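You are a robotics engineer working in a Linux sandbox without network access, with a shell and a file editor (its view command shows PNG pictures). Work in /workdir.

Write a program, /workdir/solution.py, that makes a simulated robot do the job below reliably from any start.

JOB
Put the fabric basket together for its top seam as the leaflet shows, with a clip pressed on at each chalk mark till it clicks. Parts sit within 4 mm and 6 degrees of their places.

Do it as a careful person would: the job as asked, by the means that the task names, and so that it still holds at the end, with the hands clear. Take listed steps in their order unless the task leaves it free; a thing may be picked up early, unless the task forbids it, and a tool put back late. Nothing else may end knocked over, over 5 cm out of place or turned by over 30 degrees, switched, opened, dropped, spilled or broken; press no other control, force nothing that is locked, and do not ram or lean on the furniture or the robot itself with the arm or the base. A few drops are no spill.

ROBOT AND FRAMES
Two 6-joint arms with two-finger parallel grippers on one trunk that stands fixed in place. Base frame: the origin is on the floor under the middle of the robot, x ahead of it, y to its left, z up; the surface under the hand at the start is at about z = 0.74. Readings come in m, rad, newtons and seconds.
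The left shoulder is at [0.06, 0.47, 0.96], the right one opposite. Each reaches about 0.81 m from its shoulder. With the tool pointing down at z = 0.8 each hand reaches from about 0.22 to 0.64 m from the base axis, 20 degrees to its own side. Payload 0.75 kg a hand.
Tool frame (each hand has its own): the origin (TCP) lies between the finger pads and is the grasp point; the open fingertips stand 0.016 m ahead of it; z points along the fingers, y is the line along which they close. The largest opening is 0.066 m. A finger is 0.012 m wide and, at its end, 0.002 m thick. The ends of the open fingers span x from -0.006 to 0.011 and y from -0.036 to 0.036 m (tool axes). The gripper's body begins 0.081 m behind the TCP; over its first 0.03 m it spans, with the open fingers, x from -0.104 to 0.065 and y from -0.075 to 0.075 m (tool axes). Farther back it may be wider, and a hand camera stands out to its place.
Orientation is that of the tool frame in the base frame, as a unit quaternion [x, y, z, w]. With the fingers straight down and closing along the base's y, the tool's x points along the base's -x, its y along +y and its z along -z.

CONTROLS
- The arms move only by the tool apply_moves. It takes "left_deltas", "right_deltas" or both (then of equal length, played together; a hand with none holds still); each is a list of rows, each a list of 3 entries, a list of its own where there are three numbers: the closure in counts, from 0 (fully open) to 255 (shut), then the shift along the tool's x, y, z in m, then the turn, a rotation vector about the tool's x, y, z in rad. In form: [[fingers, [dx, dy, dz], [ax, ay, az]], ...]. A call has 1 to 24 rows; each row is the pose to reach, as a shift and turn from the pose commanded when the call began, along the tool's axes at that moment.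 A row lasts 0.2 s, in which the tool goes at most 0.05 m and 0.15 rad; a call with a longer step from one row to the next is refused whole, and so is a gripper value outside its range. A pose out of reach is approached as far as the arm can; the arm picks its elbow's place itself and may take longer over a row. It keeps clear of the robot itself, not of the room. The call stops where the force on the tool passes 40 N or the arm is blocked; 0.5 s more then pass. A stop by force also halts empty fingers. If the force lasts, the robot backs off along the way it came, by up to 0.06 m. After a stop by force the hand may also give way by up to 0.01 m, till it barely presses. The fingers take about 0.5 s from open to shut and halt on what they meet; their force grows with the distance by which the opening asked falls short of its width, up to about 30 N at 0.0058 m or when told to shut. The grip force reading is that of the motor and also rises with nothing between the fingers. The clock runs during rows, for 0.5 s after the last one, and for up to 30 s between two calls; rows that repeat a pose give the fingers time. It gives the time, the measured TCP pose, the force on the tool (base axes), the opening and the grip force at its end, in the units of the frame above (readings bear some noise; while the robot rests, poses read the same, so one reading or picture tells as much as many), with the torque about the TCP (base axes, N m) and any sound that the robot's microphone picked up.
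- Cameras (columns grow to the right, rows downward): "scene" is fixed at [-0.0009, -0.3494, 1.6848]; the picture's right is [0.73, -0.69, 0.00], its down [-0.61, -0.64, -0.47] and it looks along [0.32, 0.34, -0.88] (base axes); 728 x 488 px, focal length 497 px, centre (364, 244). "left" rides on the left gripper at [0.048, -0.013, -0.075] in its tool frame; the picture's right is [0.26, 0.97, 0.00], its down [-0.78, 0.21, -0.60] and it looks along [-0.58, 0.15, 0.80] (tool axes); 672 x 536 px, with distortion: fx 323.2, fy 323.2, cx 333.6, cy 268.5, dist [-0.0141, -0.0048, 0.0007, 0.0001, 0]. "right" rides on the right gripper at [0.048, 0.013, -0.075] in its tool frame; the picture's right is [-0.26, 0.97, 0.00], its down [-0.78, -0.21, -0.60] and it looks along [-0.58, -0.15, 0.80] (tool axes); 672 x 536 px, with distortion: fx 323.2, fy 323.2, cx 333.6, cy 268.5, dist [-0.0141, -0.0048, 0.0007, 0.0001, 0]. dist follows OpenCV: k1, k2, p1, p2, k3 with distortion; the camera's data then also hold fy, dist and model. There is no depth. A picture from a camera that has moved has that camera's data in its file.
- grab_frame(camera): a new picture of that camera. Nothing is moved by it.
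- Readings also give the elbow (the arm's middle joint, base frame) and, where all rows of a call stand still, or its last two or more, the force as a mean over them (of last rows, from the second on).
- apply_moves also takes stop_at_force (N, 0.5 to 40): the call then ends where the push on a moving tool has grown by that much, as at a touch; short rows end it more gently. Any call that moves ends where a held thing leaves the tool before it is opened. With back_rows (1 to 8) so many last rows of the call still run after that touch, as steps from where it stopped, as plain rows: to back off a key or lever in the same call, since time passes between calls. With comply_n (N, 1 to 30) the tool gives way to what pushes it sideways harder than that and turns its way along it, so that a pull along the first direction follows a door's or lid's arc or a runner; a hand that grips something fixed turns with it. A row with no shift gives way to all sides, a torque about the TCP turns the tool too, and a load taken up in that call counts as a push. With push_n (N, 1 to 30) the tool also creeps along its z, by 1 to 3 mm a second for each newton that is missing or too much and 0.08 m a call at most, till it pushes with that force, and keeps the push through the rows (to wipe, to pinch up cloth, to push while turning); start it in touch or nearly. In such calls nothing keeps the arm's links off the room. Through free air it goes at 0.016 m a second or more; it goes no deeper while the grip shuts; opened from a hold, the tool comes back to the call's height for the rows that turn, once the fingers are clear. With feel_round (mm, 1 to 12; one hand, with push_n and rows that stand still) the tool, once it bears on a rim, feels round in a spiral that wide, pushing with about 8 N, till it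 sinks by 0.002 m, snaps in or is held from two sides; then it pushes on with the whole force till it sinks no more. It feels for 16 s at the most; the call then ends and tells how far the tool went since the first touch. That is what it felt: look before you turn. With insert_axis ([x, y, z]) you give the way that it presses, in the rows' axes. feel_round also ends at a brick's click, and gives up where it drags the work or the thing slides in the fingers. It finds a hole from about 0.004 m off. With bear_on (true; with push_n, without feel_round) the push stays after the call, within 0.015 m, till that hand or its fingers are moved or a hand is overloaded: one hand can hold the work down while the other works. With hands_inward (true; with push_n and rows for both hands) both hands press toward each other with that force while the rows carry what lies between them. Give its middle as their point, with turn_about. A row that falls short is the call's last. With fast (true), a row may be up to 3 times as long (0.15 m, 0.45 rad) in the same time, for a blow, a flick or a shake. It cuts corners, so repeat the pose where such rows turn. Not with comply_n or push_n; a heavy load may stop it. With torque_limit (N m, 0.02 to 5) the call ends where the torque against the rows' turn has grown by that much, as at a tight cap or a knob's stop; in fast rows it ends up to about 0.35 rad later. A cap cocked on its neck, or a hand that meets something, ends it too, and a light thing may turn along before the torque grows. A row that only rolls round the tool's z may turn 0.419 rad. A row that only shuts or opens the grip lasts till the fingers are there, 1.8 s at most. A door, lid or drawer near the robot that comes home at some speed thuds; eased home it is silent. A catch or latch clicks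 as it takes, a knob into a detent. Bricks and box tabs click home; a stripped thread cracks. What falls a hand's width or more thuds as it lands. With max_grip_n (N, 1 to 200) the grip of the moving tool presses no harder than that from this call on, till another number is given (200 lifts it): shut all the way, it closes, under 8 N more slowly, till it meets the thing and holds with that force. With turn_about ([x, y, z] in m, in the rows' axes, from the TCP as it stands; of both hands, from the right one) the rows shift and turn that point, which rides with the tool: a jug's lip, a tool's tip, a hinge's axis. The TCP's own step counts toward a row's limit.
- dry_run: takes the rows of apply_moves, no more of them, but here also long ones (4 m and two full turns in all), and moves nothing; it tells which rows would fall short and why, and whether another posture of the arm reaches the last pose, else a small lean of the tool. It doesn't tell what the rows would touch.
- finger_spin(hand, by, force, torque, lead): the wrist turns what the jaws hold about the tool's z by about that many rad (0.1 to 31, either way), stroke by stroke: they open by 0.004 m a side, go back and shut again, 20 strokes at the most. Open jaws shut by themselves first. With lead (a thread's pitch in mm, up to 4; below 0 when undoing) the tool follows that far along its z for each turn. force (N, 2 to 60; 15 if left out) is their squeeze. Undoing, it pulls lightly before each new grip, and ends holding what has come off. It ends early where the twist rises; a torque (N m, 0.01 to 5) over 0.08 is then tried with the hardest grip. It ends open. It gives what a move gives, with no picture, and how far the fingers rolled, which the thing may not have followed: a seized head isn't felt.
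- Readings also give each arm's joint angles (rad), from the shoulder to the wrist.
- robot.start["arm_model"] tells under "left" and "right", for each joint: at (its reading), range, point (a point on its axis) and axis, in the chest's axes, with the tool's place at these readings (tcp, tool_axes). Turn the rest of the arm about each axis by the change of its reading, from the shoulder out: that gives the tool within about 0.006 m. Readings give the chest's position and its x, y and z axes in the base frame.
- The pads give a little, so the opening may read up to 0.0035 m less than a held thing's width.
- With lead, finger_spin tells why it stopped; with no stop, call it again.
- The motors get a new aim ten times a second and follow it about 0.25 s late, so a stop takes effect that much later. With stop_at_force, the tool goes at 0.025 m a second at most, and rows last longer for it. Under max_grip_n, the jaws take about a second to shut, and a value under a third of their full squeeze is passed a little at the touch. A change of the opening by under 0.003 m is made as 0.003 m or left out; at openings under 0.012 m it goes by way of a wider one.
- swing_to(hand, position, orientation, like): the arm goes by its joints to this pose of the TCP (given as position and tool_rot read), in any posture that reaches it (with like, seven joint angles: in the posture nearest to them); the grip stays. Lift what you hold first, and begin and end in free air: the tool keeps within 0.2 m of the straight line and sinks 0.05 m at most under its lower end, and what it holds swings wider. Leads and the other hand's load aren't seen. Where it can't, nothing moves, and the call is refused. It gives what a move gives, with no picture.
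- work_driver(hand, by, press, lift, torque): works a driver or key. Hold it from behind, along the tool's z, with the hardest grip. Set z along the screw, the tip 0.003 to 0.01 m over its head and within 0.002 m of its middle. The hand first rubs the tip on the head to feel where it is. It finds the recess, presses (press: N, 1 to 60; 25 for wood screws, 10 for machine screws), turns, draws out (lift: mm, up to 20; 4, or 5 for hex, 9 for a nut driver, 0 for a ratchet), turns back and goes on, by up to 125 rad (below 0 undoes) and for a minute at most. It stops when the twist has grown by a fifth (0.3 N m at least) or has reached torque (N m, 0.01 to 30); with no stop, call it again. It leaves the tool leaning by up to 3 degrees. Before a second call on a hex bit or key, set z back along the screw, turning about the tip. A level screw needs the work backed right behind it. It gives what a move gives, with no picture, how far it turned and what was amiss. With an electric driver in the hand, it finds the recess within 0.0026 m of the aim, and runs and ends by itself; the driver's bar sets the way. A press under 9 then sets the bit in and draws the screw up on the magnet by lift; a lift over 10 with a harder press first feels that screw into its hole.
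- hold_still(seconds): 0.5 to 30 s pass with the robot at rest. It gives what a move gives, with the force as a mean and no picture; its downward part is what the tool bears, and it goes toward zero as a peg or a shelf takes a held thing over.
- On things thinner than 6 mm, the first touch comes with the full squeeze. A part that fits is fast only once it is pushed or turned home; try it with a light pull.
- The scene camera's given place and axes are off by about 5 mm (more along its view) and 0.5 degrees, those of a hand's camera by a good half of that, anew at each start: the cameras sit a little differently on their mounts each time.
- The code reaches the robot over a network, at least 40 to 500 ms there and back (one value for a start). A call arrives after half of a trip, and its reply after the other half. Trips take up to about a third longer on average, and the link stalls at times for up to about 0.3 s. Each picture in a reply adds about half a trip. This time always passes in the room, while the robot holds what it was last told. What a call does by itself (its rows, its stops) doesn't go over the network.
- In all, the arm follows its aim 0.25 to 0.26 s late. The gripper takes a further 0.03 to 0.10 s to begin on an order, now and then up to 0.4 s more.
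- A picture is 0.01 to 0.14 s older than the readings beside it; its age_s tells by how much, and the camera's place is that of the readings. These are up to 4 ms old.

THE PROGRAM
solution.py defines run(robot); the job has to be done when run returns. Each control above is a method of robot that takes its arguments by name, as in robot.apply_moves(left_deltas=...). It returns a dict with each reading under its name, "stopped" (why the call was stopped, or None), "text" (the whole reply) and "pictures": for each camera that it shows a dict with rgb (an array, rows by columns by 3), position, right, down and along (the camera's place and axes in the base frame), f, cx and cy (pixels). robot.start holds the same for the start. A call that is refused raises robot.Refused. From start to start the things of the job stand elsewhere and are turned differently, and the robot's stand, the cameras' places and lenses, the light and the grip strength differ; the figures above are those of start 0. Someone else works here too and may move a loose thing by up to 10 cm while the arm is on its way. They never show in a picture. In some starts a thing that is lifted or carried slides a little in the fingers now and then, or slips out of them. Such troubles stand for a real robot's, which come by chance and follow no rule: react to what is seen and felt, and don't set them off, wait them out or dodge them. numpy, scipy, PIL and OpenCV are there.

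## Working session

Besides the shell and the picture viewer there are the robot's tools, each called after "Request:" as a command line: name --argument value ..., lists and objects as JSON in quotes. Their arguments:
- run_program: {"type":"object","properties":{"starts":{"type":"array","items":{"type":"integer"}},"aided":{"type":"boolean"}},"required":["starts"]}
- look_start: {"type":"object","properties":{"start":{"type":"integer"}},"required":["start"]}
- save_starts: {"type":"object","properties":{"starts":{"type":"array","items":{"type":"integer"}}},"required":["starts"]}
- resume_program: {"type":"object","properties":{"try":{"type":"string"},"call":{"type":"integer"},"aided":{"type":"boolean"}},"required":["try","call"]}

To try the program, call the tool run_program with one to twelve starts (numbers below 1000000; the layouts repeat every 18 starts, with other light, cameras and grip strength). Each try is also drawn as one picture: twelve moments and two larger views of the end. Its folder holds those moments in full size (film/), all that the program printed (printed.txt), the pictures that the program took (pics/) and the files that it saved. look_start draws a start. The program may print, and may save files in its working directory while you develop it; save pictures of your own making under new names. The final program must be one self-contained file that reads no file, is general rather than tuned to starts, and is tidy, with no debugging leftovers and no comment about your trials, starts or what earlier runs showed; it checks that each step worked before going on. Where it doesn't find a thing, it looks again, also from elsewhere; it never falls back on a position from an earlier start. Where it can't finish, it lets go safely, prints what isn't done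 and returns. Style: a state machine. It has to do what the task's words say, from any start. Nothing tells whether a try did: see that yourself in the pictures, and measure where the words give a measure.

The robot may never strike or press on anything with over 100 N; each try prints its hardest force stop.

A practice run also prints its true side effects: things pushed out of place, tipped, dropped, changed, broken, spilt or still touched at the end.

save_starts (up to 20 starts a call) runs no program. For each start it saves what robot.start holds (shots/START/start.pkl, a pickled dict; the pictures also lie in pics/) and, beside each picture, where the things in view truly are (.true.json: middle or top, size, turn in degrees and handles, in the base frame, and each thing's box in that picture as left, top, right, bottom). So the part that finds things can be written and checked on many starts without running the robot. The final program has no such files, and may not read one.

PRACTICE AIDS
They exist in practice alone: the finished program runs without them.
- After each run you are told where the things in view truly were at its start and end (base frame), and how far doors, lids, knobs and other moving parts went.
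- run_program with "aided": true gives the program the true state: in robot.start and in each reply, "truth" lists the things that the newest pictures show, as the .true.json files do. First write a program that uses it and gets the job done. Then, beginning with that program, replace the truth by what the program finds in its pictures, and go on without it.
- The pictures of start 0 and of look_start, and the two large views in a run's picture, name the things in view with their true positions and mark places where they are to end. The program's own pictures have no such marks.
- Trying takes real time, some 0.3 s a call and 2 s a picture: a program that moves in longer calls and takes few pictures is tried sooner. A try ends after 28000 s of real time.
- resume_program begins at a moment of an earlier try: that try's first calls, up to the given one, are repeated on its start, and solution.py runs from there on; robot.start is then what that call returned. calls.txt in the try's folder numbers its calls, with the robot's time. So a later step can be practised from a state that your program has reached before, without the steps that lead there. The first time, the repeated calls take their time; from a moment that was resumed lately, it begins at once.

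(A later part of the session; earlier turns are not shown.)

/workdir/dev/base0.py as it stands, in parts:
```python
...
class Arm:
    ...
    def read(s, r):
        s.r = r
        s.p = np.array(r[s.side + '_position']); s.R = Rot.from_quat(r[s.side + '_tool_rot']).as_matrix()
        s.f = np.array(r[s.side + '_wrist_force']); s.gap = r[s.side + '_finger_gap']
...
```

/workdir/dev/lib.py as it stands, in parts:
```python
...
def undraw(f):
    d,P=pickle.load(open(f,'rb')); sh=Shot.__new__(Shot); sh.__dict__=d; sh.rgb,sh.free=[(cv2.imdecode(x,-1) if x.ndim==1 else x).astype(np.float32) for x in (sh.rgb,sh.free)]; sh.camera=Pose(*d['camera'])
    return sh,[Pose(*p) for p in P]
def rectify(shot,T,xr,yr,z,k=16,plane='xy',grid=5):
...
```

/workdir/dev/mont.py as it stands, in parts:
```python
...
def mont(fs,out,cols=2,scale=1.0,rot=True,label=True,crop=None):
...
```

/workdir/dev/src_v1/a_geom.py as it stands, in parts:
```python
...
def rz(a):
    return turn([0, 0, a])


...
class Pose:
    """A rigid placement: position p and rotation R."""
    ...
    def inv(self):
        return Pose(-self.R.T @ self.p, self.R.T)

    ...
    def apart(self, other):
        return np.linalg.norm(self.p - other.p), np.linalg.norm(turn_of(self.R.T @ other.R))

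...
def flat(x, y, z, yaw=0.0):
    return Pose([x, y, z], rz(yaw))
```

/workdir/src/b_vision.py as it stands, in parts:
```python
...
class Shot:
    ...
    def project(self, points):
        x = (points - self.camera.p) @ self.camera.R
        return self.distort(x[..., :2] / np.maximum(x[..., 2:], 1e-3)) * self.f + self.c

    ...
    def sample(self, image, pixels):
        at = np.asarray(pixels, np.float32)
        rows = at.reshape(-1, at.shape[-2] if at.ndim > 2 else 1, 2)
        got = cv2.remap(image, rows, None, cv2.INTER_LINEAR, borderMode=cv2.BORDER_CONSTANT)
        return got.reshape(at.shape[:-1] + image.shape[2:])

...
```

```bash
cd /workdir; cat runs/020_start0/log.txt | cut -c1-170 | sed -n '22,400p' | grep -v stroke | sed 's/  */ /g'
```

```text
[29] grasp [87.3 0. 88. ] rot [127.28 127.28 0. ] [-0.66 0.44 -1.42] rot [0.12 0.15 0.1 ] 0.002
[30] STATE put_insert t=55
[36] locate shell 0 0.91 132 [436.42 56.75 741.27] yaw 87.0 lean [-0.82 -0.25]
[36] watch 0.91 142 [ 2.87 -3.41 -4.4 ] rot [ 0.64 -0.01 0.42] [ 3.58 -2.95 105.26] rot [ 0.61 -0.15 0.45]
[39] locate shell 0 0.89 125 [436.44 56.87 741.32] yaw 87.0 lean [-0.89 -0.24]
[39] watch 0.90 142 [ 0.42 -0.2 0.6 ] rot [-0.04 -0.11 0.14] [ 0.91 -0.27 109.69] rot [-0.1 -0.39 0.12]
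[40] sink [0.51 1.78 0.9 ] [-1.01 -2.22 1.67] [ 1.8 -0.7 1.9]
[41] sink [1.01 1.81 0.53] [-2.22 -2.79 7.03] [ 1.6 -1.2 2.9]
[46] STATE check_insert t=85
[48] locate shell 0 0.76 213 [437.56 61.18 740.37] yaw 87.7 lean [0.14 0.08]
[48] check 0.97 87 [ 0.32 -0.3 -0.67] rot [ 0. 0. -0.18]
[48] STATE take_insert t=88
[51] locate pad 0 1.00 160 [325.74 388.19 748.96] yaw 80.8 lean [-0.08 -0.13]
[53] locate pad 1 1.00 161 [325.83 388.05 749.12] yaw 80.8 lean [-0.11 -0.06]
[56] before 0.97 117 [ 0.11 -0.08 0.52] rot [ 0.19 0.1 -0.13]
[59] grasp [ 0. 0. 30.] rot [180. -0. 0.] [-0.03 0.27 -1.31] rot [ 0.21 0. -0.29] 0.0039
[60] STATE put_insert t=109
[64] locate shell 0 0.91 187 [436.43 56.19 740.69] yaw 87.3 lean [-1.02 -0.1 ]
[64] watch 0.74 119 [-0.07 1.29 -1.91] rot [ 0.48 0.07 -0.32] [ -1.02 1.54 108.05] rot [ 0.17 0.01 -0.44]
[67] locate shell 0 0.94 193 [436.38 56.77 740.43] yaw 87.2 lean [-0.99 -0.19]
[67] watch 0.79 127 [-1.46 0.15 1.95] rot [-0.18 0.13 0.23] [ -1.47 0.47 111.37] rot [-0.32 -0.18 0.11]
[68] sink [-0.3 -1.17 -0.27] [ 6.02 -3.21 -8.04] [ 0.7 -1.8 1.6]
[69] sink [-0.49 -0.4 1.04] [ 5.39 -2.55 -7.04] [ 1.6 -1.6 3.3]
[72] STATE check_insert t=137
[74] locate shell 0 0.69 199 [438.54 61.04 738.03] yaw 87.6 lean [-0.28 0.21]
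[74] check 0.94 125 [1.68 0.62 3.48] rot [ 0.36 -0.44 -0.32]
[74] STATE choose_bench t=139
[77] spots [[248.0, -228.0], [276.0, -249.0], [273.0, -371.0], [334.0, -158.0], [358.0, -239.0], [365.0, -359.0]]
[77] bench [ 460. -480.65 740. ] yaw 0.0 lean [0. 0.] []
[77] STATE take_basket t=146
[79] locate shell 0 0.84 273 [437.8 56.19 740.23] yaw 87.1 lean [-0.42 0.2 ]
[82] before 0.88 174 [ 2.01 1.19 -0.13] rot [ 0.11 -0.16 0.2 ]
[85] grasp [-90.5 0. 90. ] rot [ 120.95 -120.95 12.71] [-0.56 0.29 -0.92] rot [ 0.21 -0.08 -0.01] 0.0083
[86] STATE put_basket t=168
[89] in hand 0.45 25 [0.6 2.19 1.66] rot [ 1.19 0.04 -0.17]
[95] locate shell 0 0.86 277 [ 459.27 -480.03 738.89] yaw -1.1 lean [0.14 0.22]
[95] learn [ 459.46 -479.72 739.1 ] yaw -1.0 lean [0.11 0.18] [-0. -0.57 1.31 -1.99 -0.26 -1.68]
[97] locate shell 0 0.87 287 [ 460.3 -478.06 740.22] yaw -1.1 lean [-0.23 0.13]
[97] learn [ 460.65 -477.89 740.17] yaw -1.0 lean [-0.19 0.1 ] [-0. -0.45 1.15 -1.96 -0.18 -1.82]
[100] locate shell 0 0.86 284 [ 459.48 -479.2 740.15] yaw -0.9 lean [0.24 0.08]
[100] learn [ 459.85 -479.11 740.08] yaw -1.0 lean [0.21 0.06] [-0.01 -0.4 1.1 -1.95 -0.2 -1.73]
[100] STATE take_sheet t=197
[103] rack 0.84 98 [ 2.65 2.5 -0.48] rot [0.14 0.1 0.26]
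[103] sheet 0.91 68 [-0.61 0.51 -0.16] rot [-0.25 0.08 0.11]
[108] grasp [41. 0. 89.] rot [180. -0. 0.] [-0.23 0.41 -1.4 ] rot [-0.17 -0.14 -0.11] 0.0013
[109] lifted [-1.62 -0.33 -7.77] [ 0.5 0. -4.5]
[109] STATE put_sheet t=217
[111] basket 0.88 167 [ 0.66 -0.77 0.05] rot [-0.25 0.06 -0.13]
[111] in hand 0.98 65 [1.61 0.15 0.31] rot [-0.08 -0.53 -0.19]
[116] basket 0.88 166 [-0.21 0.88 0.28] rot [-0. -0.01 -0.01]
[116] in hand 0.86 57 [ 0.44 -0.09 -0.18] rot [-0.08 -0.19 -0.1 ]
[116] ends [-3.32 1.02 2.89 -3.05 0.87 12.05] [0.5 0.4 3.3]
[118] basket 0.92 159 [ 0.42 -0.77 -0.04] rot [ 0.14 -0.04 0.02]
[118] in hand 0.91 62 [ 0.54 -0.67 -0.32] rot [-0.32 -0.24 0.09]
[118] ends [-2.34 -0.78 2.99 -2.08 -0.6 11.77] [0.5 0. 3.3]
[121] basket 0.86 162 [-0.61 0.63 0.06] rot [-0.14 0.09 -0.07]
[121] in hand 0.88 58 [ 0.46 -0.09 -0.18] rot [-0.09 -0.19 -0.11]
[121] ends [-3.14 0.89 3.32 -2.84 0.91 12.94] [0.7 0.9 2.5]
[123] basket 0.92 159 [ 0.59 -0.08 -0.24] rot [ 0.13 -0.09 0.07]
[123] in hand 0.87 60 [ 0.71 -0.72 -0.32] rot [-0.4 -0.32 0. ]
[123] ends [-2.19 -0.49 3.94 -1.95 -0.29 12.43] [1. 0.1 2.5]
[124] sink [-0.69 0.56 0.24] [-1.84 1.9 0.46] [1.5 0. 4. ]
[125] basket 0.92 153 [-0.16 0.03 0.04] rot [-0.01 -0. 0. ]
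[125] in hand 0.97 62 [ 0.11 -0.17 -0.2 ] rot [ 0.01 -0.01 0.13]
[125] ends [-1.96 -0.73 -4.02 -1.73 -0.64 4.45] [1.5 0. 4. ]
[126] sink [-0.08 0.89 0.81] [ 0.35 -4.22 8.6 ] [-0.9 0. 2.9]
[127] basket 0.78 160 [0.29 0.42 0.59] rot [ 0.08 -0.12 0.1 ]
[127] in hand 1.00 39 [ 0.13 0.05 -0.13] rot [ 0.03 0.01 -0.08]
[127] ends [ -0.78 -0.5 -15.85 -0.5 -1.55 -6.52] [-0.9 0. 2.9]
[128] sink [-0.45 0.24 0.52] [-2.38 0.21 8.15] [1.2 0.3 3.1]
[133] STATE check_sheet t=254
[133] TRUE basket shell [0.465, -0.472, 0.79] 180.0 0 [0.74, 0.84]
[133] TRUE long stiffener [0.521, -0.148, 0.794] -90.0 1 [0.748, 0.84]
[133] TRUE short stiffener [0.522, -0.3, 0.777] -90.0 0 [0.748, 0.806]
[133] TRUE basket handle [0.419, -0.138, 0.8] -90.0 0 [0.748, 0.852]
[133] TRUE long stiffener [0.464, -0.406, 0.875] 0.0 4 [0.824, 0.925]
[133] TRUE short stiffener [0.472, -0.3, 0.777] -90.0 0 [0.748, 0.806]
[133] TRUE basket handle [0.419, -0.282, 0.8] -90.0 0 [0.748, 0.852]
[133] STATE take_sheet t=254
[135] rack 0.73 96 [-0.72 0.08 0.42] rot [-0.03 -0.27 -0.09]
[135] sheet 0.89 106 [-0.16 0.47 0.33] rot [-1.14 -0.09 -0.22]
[139] grasp [41. 0. 89.] rot [180. -0. 0.] [ 0.59 -0.3 -0.98] rot [ 0.09 0.27 -0.21] 0.0013
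[140] lifted [-2.42 0.17 -7.98] [-0.2 0.3 -5.2]
[140] STATE put_sheet t=266
[142] basket 0.96 144 [ 0.29 0.04 -1.51] rot [-0.04 0.09 -0.16]
[142] in hand 0.99 67 [-0.09 0.07 -0.06] rot [-0.05 -0.32 -0.23]
[145] basket 0.85 96 [-0.22 1.49 -1.7 ] rot [ 0.03 0.1 -0.03]
[145] in hand 0.98 65 [-0.04 0.22 -0.16] rot [ 0.14 0.11 -0.12]
[145] ends [-2.54 1.64 4.69 -2.25 1.73 14.06] [ 2. -0.4 2.5]
[147] basket 0.88 86 [-0.29 -0.62 1.56] rot [0.17 0.08 0.18]
[147] in hand 0.98 65 [-0. 0.03 -0.23] rot [ 0.09 0.08 -0.02]
[147] ends [-2.06 -1.2 1.22 -1.76 -0.68 10.82] [ 0.4 -1. 3.1]
[151] basket 0.84 95 [ 0.43 0.84 -1.5 ] rot [-0.12 -0.11 -0.09]
[151] in hand 0.98 65 [-0.04 0.15 -0.21] rot [ 0.14 0.1 -0.05]
[151] ends [-2.88 1.4 4.76 -2.63 0.83 13.4 ] [ 1.7 -0.3 2.7]
[156] basket 0.81 91 [-0.06 -0.29 -0.74] rot [ 0.06 -0.05 -0.06]
[156] in hand 0.93 64 [ 0.49 -0.31 -0.33] rot [-0.18 -0.18 -0.14]
[156] ends [-2.82 1.1 4.03 -2.53 0.92 13.48] [1.6 0.6 3.8]
[161] basket 0.81 92 [0.41 0.51 0.08] rot [ 0.04 -0.01 -0.08]
[161] in hand 0.94 65 [ 0.41 -0.38 -0.41] rot [-0.14 -0.17 -0. ]
[161] ends [-1.83 0.75 2.66 -1.56 0.96 11.81] [ 1. -1.5 3.6]
[162] sink [-0.33 0.37 -0.9 ] [-0.11 -1.23 -2.07] [ 0.7 -1.5 2.3]
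[163] basket 0.87 84 [-0.68 -0.85 1.31] rot [0.06 0.18 0.18]
[163] in hand 0.98 42 [ 0.08 0.5 -0.19] rot [ 0.28 0.04 -0.17]
[163] ends [-2.66 -1.04 -6.95 -2.35 -0.49 2.71] [ 0.7 -1.5 2.3]
[164] sink [-0.81 0.1 -0.46] [ 2.61 -2.1 -0.56] [ 1.5 -0.5 2.9]
[165] basket 0.62 66 [ 1.11 -0.11 0.39] rot [-0.1 -0.11 0.43]
[165] in hand 0.97 37 [-0.52 -0.18 0.14] rot [-0.1 0.5 -0.09]
[165] ends [ 1.56 -0.89 -16.89 1.83 0.38 -7.87] [ 1.5 -0.5 2.9]
[166] sink [-0.76 0.58 0.79] [-5.38 0.71 5.35] [ 0.8 -1.3 3.8]
[171] STATE check_sheet t=314
[171] TRUE basket shell [0.466, -0.473, 0.79] 180.0 0 [0.74, 0.84]
[171] TRUE long stiffener [0.464, -0.538, 0.872] 179.0 4 [0.821, 0.924]
[171] TRUE short stiffener [0.521, -0.3, 0.777] -90.0 0 [0.748, 0.806]
[171] TRUE basket handle [0.418, -0.138, 0.8] -90.0 0 [0.748, 0.852]
[171] TRUE long stiffener [0.466, -0.408, 0.79] 0.0 1 [0.744, 0.836]
[171] TRUE short stiffener [0.471, -0.3, 0.777] -90.0 0 [0.748, 0.806]
[171] TRUE basket handle [0.418, -0.282, 0.8] -90.0 0 [0.748, 0.852]
[171] STATE take_sheet t=314
[173] rack 0.95 104 [-0.54 -1.07 0.31] rot [ 0.17 0.07 -0.07]
[173] sheet 0.93 71 [0.74 0.78 0.64] rot [-0.46 0.05 0.15]
[178] grasp [16. 0. 55.] rot [180. -0. 0.] [-0.16 -0.17 -0.61] rot [-0.12 0.01 0.01] 0.0013
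[179] lifted [-1.32 -0.11 -4.16] [-0.3 -0.5 -4.3]
[179] STATE put_sheet t=330
[181] basket 0.78 98 [ 0.2 -1.23 0.95] rot [ 0.01 -0.21 -0.01]
[181] in hand 0.69 34 [ 0.88 -0.01 0.34] rot [-0.08 -0.39 0.01]
[186] basket 0.88 119 [-0.1 -0.5 0.46] rot [-0.02 0.04 0.13]
[186] in hand 0.90 44 [-0.24 0.25 0.12] rot [ 0.16 0.28 -0.1 ]
[186] ends [-3.08 0.12 1.64 -2.69 0.7 10.62] [-0.4 -0.4 1.9]
[187] sink [0.06 0.53 0.47] [-4.3 -4.81 0.51] [ 1.6 -0.1 2.8]
[188] basket 0.73 118 [-0.26 -0.16 -0.28] rot [-0.15 0.01 -0. ]
[188] in hand 0.91 42 [ 0.13 -0.2 -0.07] rot [-0.13 -0.07 0.09]
[188] ends [-2.55 -0.7 -4.12 -2.15 -0.46 5. ] [ 1.6 -0.1 2.8]
[189] sink [ 0.54 -0.02 1.37] [-1.05 -5.82 -0.88] [1.3 0.7 3.5]
[190] basket 0.82 134 [0.15 1.29 0.22] rot [ 0.73 0.03 -0.13]
[190] in hand 0.92 24 [ 0.15 0.05 -0.01] rot [ 0.03 -0.09 -0.03]
[190] ends [ -0.58 -0.59 -15.48 -0.06 -0.67 -5.07] [1.3 0.7 3.5]
[191] sink [0.38 0.76 1.18] [ 3.83 -3.77 3.32] [ 1.9 -0.5 3.9]
[196] STATE check_sheet t=354
[196] TRUE basket shell [0.466, -0.473, 0.79] -180.0 0 [0.74, 0.84]
[196] TRUE long stiffener [0.467, -0.537, 0.79] -180.0 0 [0.744, 0.836]
[196] TRUE short stiffener [0.52, -0.301, 0.777] -90.0 0 [0.748, 0.806]
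[196] TRUE basket handle [0.418, -0.138, 0.8] -90.0 0 [0.748, 0.852]
[196] TRUE long stiffener [0.466, -0.408, 0.79] 0.0 1 [0.744, 0.836]
[196] TRUE short stiffener [0.557, -0.472, 0.859] -90.0 5 [0.825, 0.892]
[196] TRUE basket handle [0.416, -0.282, 0.8] -90.0 1 [0.748, 0.852]
[196] STATE take_sheet t=354
[199] rack 0.92 111 [-0.81 -0.01 -2.12] rot [-0.13 0.02 -0.24]
[199] sheet 0.85 63 [1.2 0.64 0.96] rot [0.03 0.04 0.14]
[203] grasp [16. 0. 55.] rot [180. -0. 0.] [ 0.43 0.86 -2.02] rot [-0.3 0.11 0.16] 0.0013
[204] lifted [-2.42 -0.24 -5.83] [ 0.1 -0.1 -5.5]
[204] STATE put_sheet t=372
[206] basket 0.85 111 [-0.58 -0.42 -0.34] rot [-0.63 0.03 -0.08]
[206] in hand 0.87 41 [-1.99 0.06 0.91] rot [-0.06 -0.31 -0.13]
[211] basket 0.84 54 [-0.14 -0.53 -0.66] rot [0.15 0.1 0.18]
[211] in hand 0.74 34 [-0.13 0.09 0.47] rot [-0.11 -0.16 0.01]
[211] ends [-1.63 0.5 2.97 -1.21 1.28 12.25] [ 0.9 -0.7 3.2]
[216] basket 0.84 53 [ 0.18 -0.04 -0.04] rot [-0.07 -0.05 0.08]
[216] in hand 0.74 34 [-0.16 0.08 0.49] rot [-0.12 -0.1 0.02]
[216] ends [-2.98 0.6 3.02 -2.61 0.94 11.88] [0.5 0.3 3. ]
[218] basket 0.81 43 [-0.1 -0.07 0.07] rot [ 0. -0.03 -0.06]
[218] in hand 0.70 32 [-0.18 0.11 0.5 ] rot [-0.1 -0.09 0.01]
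[218] ends [-2.29 -0.17 3.37 -1.9 -0.23 12.38] [0.8 1.1 3. ]
[219] sink [-0.23 0.72 0.07] [1.81 1.68 3.09] [-0.8 0.3 3.1]
[220] basket 0.73 36 [-1.13 -0.16 -0.98] rot [ 0.05 0.08 -0.25]
[220] in hand 0.63 29 [-0.27 0.24 0.51] rot [ 0.01 -0.05 -0. ]
[220] ends [-2.34 -0.45 -3.59 -1.95 -1.33 5.32] [-0.8 0.3 3.1]
[221] sink [ 0.72 -0.5 0.75] [-6.96 -2.73 -1.47] [ 2.1 -1.1 3.2]
[222] basket 0.84 38 [-0.03 0.22 0.75] rot [-0.07 -0.02 -0.22]
[222] in hand 0.96 24 [2.26 0.21 0.09] rot [ 0.03 -0.17 0.25]
[222] ends [ -2.02 -0.79 -16.11 -1.58 -1.01 -6.53] [ 2.1 -1.1 3.2]
[223] sink [-0.24 0.94 0.63] [-0.27 -0.33 0.5 ] [ 1.4 -0.2 2.6]
[228] STATE check_sheet t=407
[228] TRUE basket shell [0.466, -0.473, 0.79] 180.0 0 [0.74, 0.84]
[228] TRUE long stiffener [0.467, -0.538, 0.79] -180.0 0 [0.744, 0.836]
[228] TRUE short stiffener [0.376, -0.47, 0.858] -91.0 6 [0.824, 0.892]
[228] TRUE basket handle [0.417, -0.138, 0.8] -91.0 0 [0.748, 0.852]
[228] TRUE long stiffener [0.466, -0.407, 0.79] 0.0 0 [0.744, 0.836]
[228] TRUE short stiffener [0.557, -0.473, 0.773] -90.0 0 [0.744, 0.802]
[228] TRUE basket handle [0.416, -0.282, 0.8] -90.0 0 [0.748, 0.852]
[228] STATE take_sheet t=407
[231] rack 0.95 193 [-1.26 -0.18 0.19] rot [ 0.03 0.06 -0.16]
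[231] sheet 0.68 83 [0.58 0.36 1.16] rot [0.72 0.01 0.15]
[236] grasp [-4. 0. 99.] rot [180. -0. 0.] [-0.59 0.4 0.2 ] rot [-0.1 0.09 0.06] 0.0013
[237] lifted [-1.49 0.96 -2.11] [ 1. 0. -5.6]
[237] STATE put_sheet t=426
[239] basket 0.96 219 [1.61 2.06 0.77] rot [ 0.01 -0.12 -0.16]
[239] in hand 0.86 44 [ 0.9 -0.41 1.41] rot [-0.27 -0.27 0.14]
[242] basket 0.95 211 [-0.07 -0.5 0.17] rot [ 0.05 -0.12 -0.01]
[242] in hand 0.78 42 [ 0.16 -0.47 0.12] rot [-0.23 -0.04 0.17]
[242] ends [-2.86 -0.23 2.38 -2.45 -0.04 11.61] [1.8 0. 3.4]
[243] sink [-0.49 0.82 -0.17] [ 4.28 0.99 -1.45] [-0.2 0.3 1.8]
[244] basket 0.94 191 [-0.09 0.96 0.28] rot [ 0.08 -0. -0.05]
[244] in hand 0.90 47 [ 0.37 -0.6 0.09] rot [-0.31 -0.24 0.19]
[244] ends [-1.92 0.24 -5.22 -1.55 0.26 3.56] [-0.2 0.3 1.8]
[245] sink [0.47 2.17 3.69] [ -2.44 -15.06 7.24] [3.2 1.4 9. ]
[245] SETBACK in put_sheet: it does not go in
[245] STATE recover t=439
[246] STATE put_sheet t=440
[248] basket 0.98 285 [ 1.25 -0.89 -0.25] rot [-0.07 -0.17 -0. ]
[250] basket 0.94 222 [-0.78 0.32 -0.33] rot [ 0.07 0.22 -0.05]
[250] in hand 0.65 32 [-2.71 -1.01 0.67] rot [-0.52 0.79 -0.06]
[253] basket 0.84 186 [-0.28 -0.08 0.66] rot [ 0.15 -0.03 0.01]
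[253] in hand 0.98 48 [-0.38 -0.79 0.41] rot [-0.46 0.31 0.14]
[253] ends [-2.86 -0.52 1.8 -2.44 -0.67 11.13] [1.9 0.1 2.6]
[256] basket 0.83 197 [ 0.3 0.14 -0.05] rot [ 0.06 -0.12 0.04]
[256] in hand 0.76 37 [ 0.07 -0.34 0.2 ] rot [-0.17 0. 0.1 ]
[256] ends [-3.37 0.43 2.73 -2.97 0.63 11.88] [1.7 0.1 2.7]
[257] sink [0.65 0.18 0.37] [-0.23 2.54 0.43] [ 2.2 -0.9 2.9]
[258] basket 0.77 160 [0.04 0.06 0.17] rot [-0.07 0.07 0.07]
[258] in hand 0.96 47 [-0.38 -0.76 0.37] rot [-0.43 0.31 0.19]
[258] ends [-3.25 -0.17 -4.34 -2.86 -0.06 4.66] [ 2.2 -0.9 2.9]
[259] sink [1.42 0.2 5.05] [-0.24 -5.38 -1.69] [1.3 0.4 9.6]
[259] SETBACK in put_sheet: it does not go in
[259] STATE recover t=456
[260] STATE put_sheet t=458
[262] basket 0.88 268 [ 0.23 -0.06 -0.33] rot [-0.06 -0.03 -0.09]
[264] basket 0.78 186 [-0.35 0.01 -0.24] rot [-0.04 0.25 -0.03]
[264] in hand 0.87 41 [-0.66 -0.58 0.7 ] rot [-0.32 0.48 0.02]
[268] basket 0.85 188 [-0.77 0.25 0.64] rot [ 0.05 -0.18 0.08]
[268] in hand 0.96 45 [-0.45 -0.31 0.23] rot [-0.16 0.31 0.09]
[268] ends [-2.42 -0.47 1.48 -2.07 0.18 9.99] [1.8 0.5 2.5]
[273] basket 0.81 179 [-0.62 -1. 0. ] rot [ 0.15 -0.06 0.15]
[273] in hand 0.91 42 [-0.24 -0.12 0.27] rot [-0.04 0.21 0.11]
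[273] ends [-1.47 -0.99 2.31 -1.04 -0.79 11.67] [1.6 0.4 3.3]
[276] basket 0.82 185 [-0.96 0.73 -0.17] rot [0.08 0.07 0.05]
[276] in hand 0.98 45 [-0.1 -0.3 0.18] rot [-0.15 0.19 0.05]
[276] ends [-3.67 -0.32 3.99 -3.31 0.14 12.6 ] [ 1.3 -0.8 3.8]
[281] basket 0.82 185 [-0.91 -0.62 0.08] rot [-0.06 0.05 0.33]
[281] in hand 0.89 41 [ 0.06 -0.12 0.09] rot [-0.05 0.09 0.11]
[281] ends [-3.17 -0.43 3.92 -2.78 0.03 13. ] [ 1.3 -0.1 2.3]
[286] basket 0.78 181 [ 0.52 -0.05 -0.01] rot [ 0.04 -0.16 0.03]
[286] in hand 0.76 37 [ 0.14 -0.35 0.07] rot [-0.18 0.04 0.07]
[286] ends [-2.63 1.39 2.86 -2.26 1.73 11.72] [0.6 0.1 2.8]
[287] sink [-0.27 0.44 0.76] [ 1.99 -2.19 -3.51] [ 1.4 -0.2 2.5]
[288] basket 0.77 163 [-0.21 -0.11 -0.06] rot [-0.19 0.02 -0.03]
[288] in hand 0.67 32 [ 0.22 -0.16 0.02] rot [-0.07 -0.04 0.08]
[288] ends [-2.52 0.69 -3.66 -2.17 1.04 4.84] [ 1.4 -0.2 2.5]
[289] sink [1.41 1.15 4.47] [ -5.22 -12.24 6.63] [3.1 1.5 9.6]
[289] SETBACK in put_sheet: it does not go in
[289] STATE recover t=502
[290] STATE put_sheet t=503
[292] basket 0.86 255 [-0.25 0.28 0.16] rot [-0.11 0.04 -0.18]
[294] basket 0.84 200 [-0.44 0.48 -0.28] rot [0.04 0.27 0.02]
[294] in hand 0.76 35 [-1.1 -0.17 0.1 ] rot [-0.08 0.36 0.01]
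[299] basket 0.81 180 [-0.46 -0.33 0.43] rot [ 0.16 -0.17 0.06]
[299] in hand 0.83 38 [ 0.1 -0.08 0.06] rot [-0.03 -0.01 0.13]
[299] ends [-1.85 -1.35 1.11 -1.43 -0.98 10.45] [2. 0. 4.]
[304] basket 0.76 172 [-0.26 0.53 0.21] rot [-0.1 -0.06 0.25]
[304] in hand 0.79 37 [ 0.12 -0.18 0.11] rot [-0.09 -0.01 0.05]
[304] ends [-2.73 -1.16 3.86 -2.39 -0.31 12.29] [ 1.4 -0.8 3.1]
[305] sink [-0.01 1.13 -1.25] [ 3.94 3.28 -4.57] [ 0.5 -0.1 2.6]
[306] basket 0.81 162 [ 0.14 -0.25 0.16] rot [-0.03 -0. -0.14]
[306] in hand 0.70 28 [ 0.12 -0.12 0.18] rot [-0.06 0.02 0.1 ]
[306] ends [-2.22 -0.86 -5.94 -1.88 -0.21 2.43] [ 0.5 -0.1 2.6]
[307] sink [1.35 0.73 2.66] [-6.63 -8.03 4.85] [2.3 0.3 9.2]
[307] SETBACK in put_sheet: it does not go in
[307] STATE give_up t=527
```

```bash
cd /workdir && ls runs/020_start0/film; python3 dev/mont.py -c 2 -s 0.75 runs/020_start0/d0244_over.jpg runs/020_start0/d0258_over.jpg
```

```text
00_0s.png
01_25s.png
02_53s.png
03_79s.png
04_102s.png
05_131s.png
06_177s.png
07_227s.png
08_285s.png
09_353s.png
10_441s.png
11_527s.png
```

View /workdir/v/a.png

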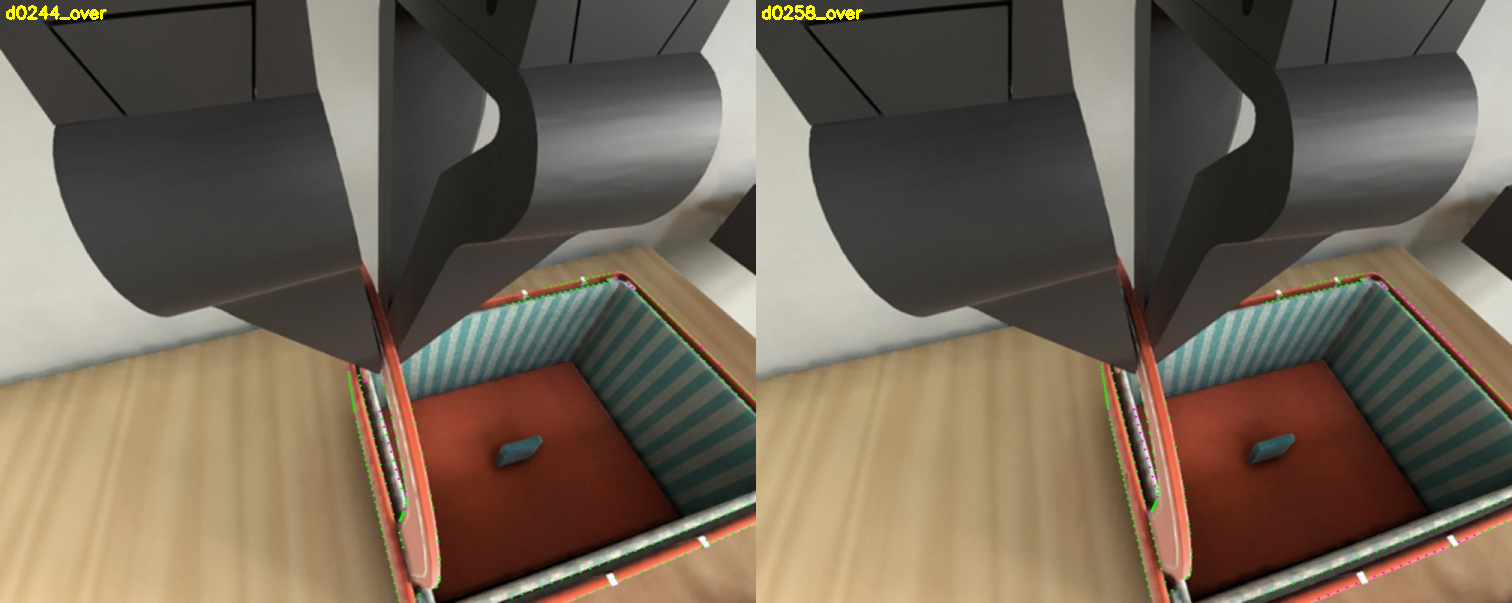

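```bash
cd /workdir && for s in 1 4; do echo == $s; awk '/STATE take_sheet/{n++} n>=2' runs/020_start$s/log.txt | cut -c1-150 | grep -v -e stroke -e TRUE | sed 's/  */ /g' | head -42 | grep -v 'in hand'; done
```

```text
== 1
[156] STATE take_sheet t=343
[158] rack 0.75 91 [-1.6 0.28 0.65] rot [-0.04 -0.08 -0.13]
[158] sheet 0.95 112 [-0.08 -0.25 -0.96] rot [-1.8 0.12 0.03]
[163] grasp [41. 0. 89.] rot [180. -0. 0.] [-0.38 -0.5 -0.01] rot [-0.05 -0.15 0. ] 0.0014
[164] lifted [-1.53 -0.33 -5.27] [ 2.2 0.8 -4.1]
[164] STATE put_sheet t=358
[166] basket 0.74 145 [1.37 1.18 0.64] rot [-0.19 -0.05 0.08]
[170] basket 0.80 94 [ 0.33 1.16 -1.19] rot [0.13 0.07 0.09]
[170] ends [-2.06 1.1 4.14 -1.74 1.26 13.92] [ 0.6 -0.7 2.1]
[175] basket 0.82 95 [ 0.18 0.35 -0.67] rot [0.05 0.05 0.04]
[175] ends [-2.56 0.7 4.16 -2.28 0.65 13.45] [ 0.3 -0.8 3. ]
[178] basket 0.78 87 [ 0.36 0.48 -0.75] rot [ 0.04 -0.18 -0.13]
[178] ends [-4.17 0.63 4.06 -3.9 0.55 13.16] [ 0.7 -0.1 2.9]
[182] basket 0.73 86 [ 0.04 0.43 -0.41] rot [ 0.01 -0.03 -0.03]
[182] ends [-2.37 0.46 4.23 -2.08 -0.01 13.56] [ 0.9 -0.4 2.6]
[183] sink [-0.2 0.22 0.21] [-0.36 -2.64 2.05] [ 0.3 -0.7 2.8]
[184] basket 0.78 80 [-0.52 -0.85 1.58] rot [0.05 0.21 0.2 ]
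[184] ends [-3.02 -0.87 -5.71 -2.71 -0.74 4.17] [ 0.3 -0.7 2.8]
[185] sink [ 0.19 -0.88 1.93] [ 4.8 -7.83 -1.16] [-3.1 -0.3 5.6]
[186] basket 0.72 81 [ 0.93 -1.19 1.46] rot [-0.02 0.45 0.05]
[186] ends [ 0.24 -0.81 -16.39 0.66 -0.46 -4.98] [-3.1 -0.3 5.6]
[187] ## stopped in row 14 (right hand): the force on the tool passed its limit at 44 N (the readings are from after the stop); the commanded pose 
[187] SETBACK in put_sheet: stopped in row 14 (right hand): the force on the tool passed its limit at 44 N (the readings are from after the stop); the
[187] STATE recover t=402
[188] STATE put_sheet t=404
[190] basket 0.76 94 [ 3.29 -3.62 -1.29] rot [ 0.01 -0.58 0.51]
[192] basket 0.66 85 [-1.01 -0.18 0.87] rot [-0.06 0.1 0.1 ]
[196] basket 0.62 65 [-0.06 -0.08 0.14] rot [ 0.05 -0.04 -0.11]
[196] ends [-2.64 -0.29 2.68 -2.39 -0.64 11.52] [0.5 0. 2.5]
[197] sink [-0.56 0.11 0.43] [-2. -1.8 -0.23] [ 0.3 -1. 2.6]
[198] basket 0.66 67 [-0.08 -0.36 0.07] rot [ 0.02 -0.06 -0.02]
[198] ends [-3.05 -0.33 -4.12 -2.79 -0.67 4.88] [ 0.3 -1. 2.6]
== 4
[151] STATE take_sheet t=342
[153] rack 0.84 106 [-1.45 0.33 -0.39] rot [ 0.04 -0.1 -0.06]
[153] sheet 0.91 102 [-0.39 0.39 0.31] rot [ 0.99 -0.11 -0.12]
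[159] grasp [-57. 0. 89.] rot [-171.67 0. -54.13] [-0.39 -0.07 -0.54] rot [-0.15 -0.33 0.36] 0.0013
[160] lifted [-0.36 -0.74 -9.34] [ 2.5 0.3 -4.3]
[160] STATE put_sheet t=363
[162] basket 0.93 172 [-2.69 0.22 -0.83] rot [ 0.62 0.23 -0.21]
[167] basket 0.89 194 [-0.4 -0.31 0.61] rot [ 0.03 0.19 -0.04]
[167] ends [-3.59 1.71 2.21 -3.35 1.28 10.76] [ 0.2 -0.1 2.8]
[172] basket 0.83 169 [-0.09 0.12 -0.15] rot [0.07 0.05 0.04]
[172] ends [-4.19 -0.2 3.36 -3.91 -0.48 12.68] [0.1 0.1 3.8]
[173] sink [1.15 0.29 3.04] [-1.65 -7.42 3.7 ] [-1.3 0.6 7. ]
[173] SETBACK in put_sheet: it does not go in
[173] STATE recover t=390
[174] STATE put_sheet t=391
[176] basket 0.86 162 [ 0.98 0.82 -0.1 ] rot [ 0.04 -0.24 -0.08]
[178] basket 0.93 172 [-0.27 -0.99 -0.38] rot [-0.09 -0.02 0.1 ]
[180] basket 0.85 176 [-0.61 0.2 0.15] rot [0.07 0.18 0.1 ]
[180] ends [-3.16 0.05 3.37 -2.94 -0.08 11.66] [-0.1 0.7 2.8]
[181] sink [-0.18 -0.05 0.64] [ 4.8 -6.05 2.16] [ 0.9 -0.7 3.2]
[182] basket 0.76 171 [ 0.65 -0.33 -0.23] rot [-0.12 -0.09 -0.17]
[182] ends [-2.72 0.81 -2.94 -2.52 0.25 4.88] [ 0.9 -0.7 3.2]
[183] sink [-0.06 0.57 0.62] [ 3.94 -3.51 3.23] [-0.1 -0.4 3.7]
[184] basket 0.71 125 [-2.9 -1.85 2.81] rot [ 0.39 0.04 -0.01]
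[184] ends [ 2.61 3.79 -17.26 2.83 3.29 -8.91] [-0.1 -0.4 3.7]
[184] SETBACK in put_sheet: out of reach
[184] STATE recover t=404
[185] STATE put_sheet t=406
[187] basket 0.88 166 [ 1.35 2.72 -2.19] rot [-0.27 0.01 -0.06]
[189] basket 0.96 177 [ 0.91 -0.06 -0.06] rot [-0.19 -0.11 0.05]
[192] basket 0.90 199 [-0.8 -0.29 0.19] rot [ 0.21 0.33 -0.2 ]
[192] ends [-3.21 1.85 3.27 -2.99 1.05 11.53] [ 0.6 -0.4 3.4]
[195] basket 0.86 184 [ 0.52 0.02 -0. ] rot [-0.09 -0.13 0.21]
```

```bash
cd /workdir && cat > dev/t40.py <<'E'
exec(open('/workdir/dev/lib.py').read())
run=sys.argv[1]; fs=sorted(glob.glob(f'runs/{run}/d*_over.pkl'))
def top(shot,T,c,k=4,r=28):
    xs=np.arange(-r,r,1/k)/1000; X,Y=np.meshgrid(xs,xs); P=np.stack([X+c[0],Y+c[1],0*X+0.1],-1)
    at=shot.project(T(P)); return shot.sample(shot.rgb,at), shot.sample(shot.free,at)
prev=None; ims=[]
for f in fs[:int(sys.argv[2])]:
    shot,(card,basket)=undraw(f)
    n=int(f.split('/d')[-1][:4])
    if prev and n-prev[0]<7 and card.apart(prev[2])[0]<0.02:
        T=prev[3]; best=None
        lead=T.inv()(card([0.05,0,0])); c=np.sign(lead[:2])*[0.085,0.06]
        a,ma=top(prev[1],T,c); b,mb=top(shot,T,c)
        xs=np.arange(-28,28,0.25)/1000; X,Y=np.meshgrid(xs,xs); X=np.abs(X+c[0]); Y=np.abs(Y+c[1])
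        rim=(np.maximum(X-0.0905,Y-0.0655)>-0.0055)&(np.maximum(X-0.0905,Y-0.0655)<0.0055)
        loc=(T.inv()*card).inv()(np.stack([X*np.sign(c[0]),Y*np.sign(c[1]),0*X+0.1],-1))
        m=rim&(ma>0.99)&(mb>0.99)&((np.abs(loc[...,1])>0.008)|(loc[...,0]>0.085))
        res=[]
        for dx in np.arange(-12,13):
            for dy in np.arange(-12,13):
                bb=np.roll(b,(-dy,-dx),(0,1)); mm=m&(np.roll(mb,(-dy,-dx),(0,1))>0.99); res.append((np.abs(a-bb)[mm].mean() if mm.sum()>100 else 999,dx/4,dy/4))
        r=min(res); fitshift=(T.inv()*basket)(np.r_[c,0.1])-np.r_[c,0.1]
        print(n,'image shift',r[1:],round(r[0],1),'fit shift',fitshift*1000,'read move',T.R.T@(card.p-prev[2].p)*1000)
    prev=(n,shot,card,basket)
E
python3 dev/t40.py 020_start0 34; grep -A12 '^\[184\]' runs/020_start1/log.txt | grep 'in hand' | cut -c1-100; sed -n '/^\[198\]/,$p' runs/020_start1/log.txt | grep -v stroke | cut -c1-110 | head -12
```

```text
118 image shift (np.float64(0.25), np.float64(-0.5)) 11.1 fit shift [ 0.34 -1.04  0.05] read move [-0.73  1.19 -0.12]
121 image shift (np.float64(-0.25), np.float64(0.5)) 8.6 fit shift [-0.38  0.97  0.05] read move [ 0.49 -1.29  0.8 ]
123 image shift (np.float64(0.5), np.float64(0.0)) 9.1 fit shift [ 0.37 -0.4  -0.24] read move [-0.81  1.6  -0.19]
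125 image shift (np.float64(-0.25), np.float64(0.0)) 5.7 fit shift [-0.17  0.05  0.02] read move [ 0.19 -0.21 -7.78]
127 image shift (np.float64(0.25), np.float64(0.25)) 12.4 fit shift [-0.02  0.12  0.51] read move [ -1.24   0.42 -10.64]
147 image shift (np.float64(0.25), np.float64(0.0)) 11.1 fit shift [ 0.04 -1.18  1.49] read move [-0.46  1.88 -2.07]
151 image shift (np.float64(0.0), np.float64(0.0)) 10.3 fit shift [ 0.14  1.19 -1.54] read move [ 1.   -1.09  1.73]
156 image shift (np.float64(-0.25), np.float64(-0.75)) 5.3 fit shift [-0.2  -0.3  -0.87] read move [-0.82  0.16 -1.28]
161 image shift (np.float64(0.25), np.float64(0.5)) 4.8 fit shift [0.31 0.58 0.03] read move [-0.6   0.68 -1.55]
163 image shift (np.float64(0.0), np.float64(0.0)) 7.0 fit shift [-0.18 -1.23  1.52] read move [ 0.96 -0.22 -7.88]
165 image shift (np.float64(1.0), np.float64(-0.5)) 14.6 fit shift [ 1.37 -0.57  0.34] read move [-2.2   0.2  -9.39]
188 image shift (np.float64(-0.25), np.float64(0.25)) 9.0 fit shift [-0.24  0.1  -0.46] read move [ 1.19  0.98 -6.2 ]
190 image shift (np.float64(0.25), np.float64(-0.25)) 7.7 fit shift [ 0.34 -0.18  0.93] read move [ -0.    2.  -10.5]
216 image shift (np.float64(0.0), np.float64(0.0)) 5.7 fit shift [ 0.   -0.04 -0.2 ] read move [ 0.21 -1.44 -0.26]
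218 image shift (np.float64(0.0), np.float64(0.0)) 7.3 fit shift [-0.09  0.    0.03] read move [0.79 0.69 0.45]
220 image shift (np.float64(-0.25), np.float64(0.0)) 6.3 fit shift [-0.73  0.11 -0.81] read move [-0.43 -0.   -7.85]
222 image shift (np.float64(0.0), np.float64(0.5)) 14.3 fit shift [0.16 0.66 0.65] read move [ -0.03   3.5  -12.11]
244 image shift (np.float64(-3.0), np.float64(0.5)) 11.3 fit shift [-0.05  0.74  0.37] read move [-0.36  1.87 -7.58]
256 image shift (np.float64(0.0), np.float64(0.25)) 8.1 fit shift [0.05 0.08 0.2 ] read move [-1.5  -0.01  0.73]
258 image shift (np.float64(-0.25), np.float64(0.0)) 11.0 fit shift [ 0.1   0.28 -0.01] read move [ 1.23 -0.04 -6.87]
273 image shift (np.float64(-0.75), np.float64(-1.0)) 15.0 fit shift [-0.87 -1.04  0.24] read move [-0.16  0.17  1.36]
276 image shift (np.float64(-0.75), np.float64(0.75)) 7.4 fit shift [-0.89  0.68 -0.19] read move [-1.43 -1.44  0.91]
281 image shift (np.float64(-1.0), np.float64(-0.25)) 8.8 fit shift [-1.16 -0.02 -0.07] read move [-0.85  0.69  0.06]
286 image shift (np.float64(0.25), np.float64(0.0)) 4.5 fit shift [ 0.21 -0.07  0.27] read move [-1.32  0.54 -0.96]
288 image shift (np.float64(0.0), np.float64(0.25)) 6.6 fit shift [-0.14  0.17 -0.29] read move [ 0.33  0.35 -6.84]
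304 image shift (np.float64(-0.5), np.float64(0.5)) 22.2 fit shift [-0.62  1.08  0.19] read move [-0.69  0.22  2.65]
[184]   in hand 1.00 50 [-0.08  0.61  0.05] rot [ 0.34  0.01 -0.01]
[186]   in hand 1.00 36 [-0.98 -0.19  0.6 ] rot [-0.13  0.67  0.06]
[192]   in hand 0.45 29 [ 1.03 -0.27  1.97] rot [-0.32 -0.12  0.11]
[198]   basket 0.66 67 [-0.08 -0.36  0.07] rot [ 0.02 -0.06 -0.02]
[198]   in hand 0.50 29 [-1.23  0.44  0.02] rot [ 0.22  0.4  -0.3 ]
[198]    ends [-3.05 -0.33 -4.12 -2.79 -0.67  4.88] [ 0.3 -1.   2.6]
[199]       sink [-0.23 -0.49  0.67] [ 0.75 -0.04 -0.47] [ 1.2 -0.2  3.6]
[200]   basket 0.68 83 [-0.17  1.33 -1.8 ] rot [-0.1   0.08  0.02]
[200]   in hand 0.35 13 [-0.61 -0.02 -0.21] rot [ 0.01  0.16 -0.19]
[200]    ends [ -0.29   1.85 -13.76  -0.02   2.    -4.53] [ 1.2 -0.2  3.6]
[201]       sink [ 5.52 -1.94  7.5 ] [-12.06 -25.48  -1.1 ] [ 0.3 -1.1 15.4]
[201] SETBACK in put_sheet: it does not go in
[201] STATE recover t=425
[202] STATE put_sheet t=426
[204]   basket 0.73 100 [ 2.66 -1.23  0.84] rot [0.12 0.02 0.11]
```

```bash
cd /workdir && cat > dev/t41.py <<'E'
exec(open('/workdir/dev/lib.py').read())
ims=[]
for f in sys.argv[1:]:
    f=glob.glob(f'runs/{f}*_over.pkl')[0]
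    shot,(card,basket)=undraw(f)
    rel=basket.inv()*card; a=round(rel.yaw/(np.pi/2))*np.pi/2
    W=flat(*(np.abs(rz(a)[:,1])*np.sign(rel.p)*[0.09025,0.06525,0]),a)
    L=78.5 if abs(np.sin(a))<0.5 else 53.5
    im=rectify(shot,basket*W*Pose([L/1000,0,0]),(-60,22),(-16,16),100,9)
    cv2.putText(im,f[5:-9],(300,270),0,0.6,(0,255,255),2); ims.append(im)
mont(ims,'v/a.png',2,1.0,False)
E
python3 dev/t41.py 020_start0/d0116 020_start0/d0145 020_start0/d0186 020_start0/d0211 020_start0/d0242 020_start1/d0182 020_start4/d0172 020_start4/d0182
```

```text
(no output)
```

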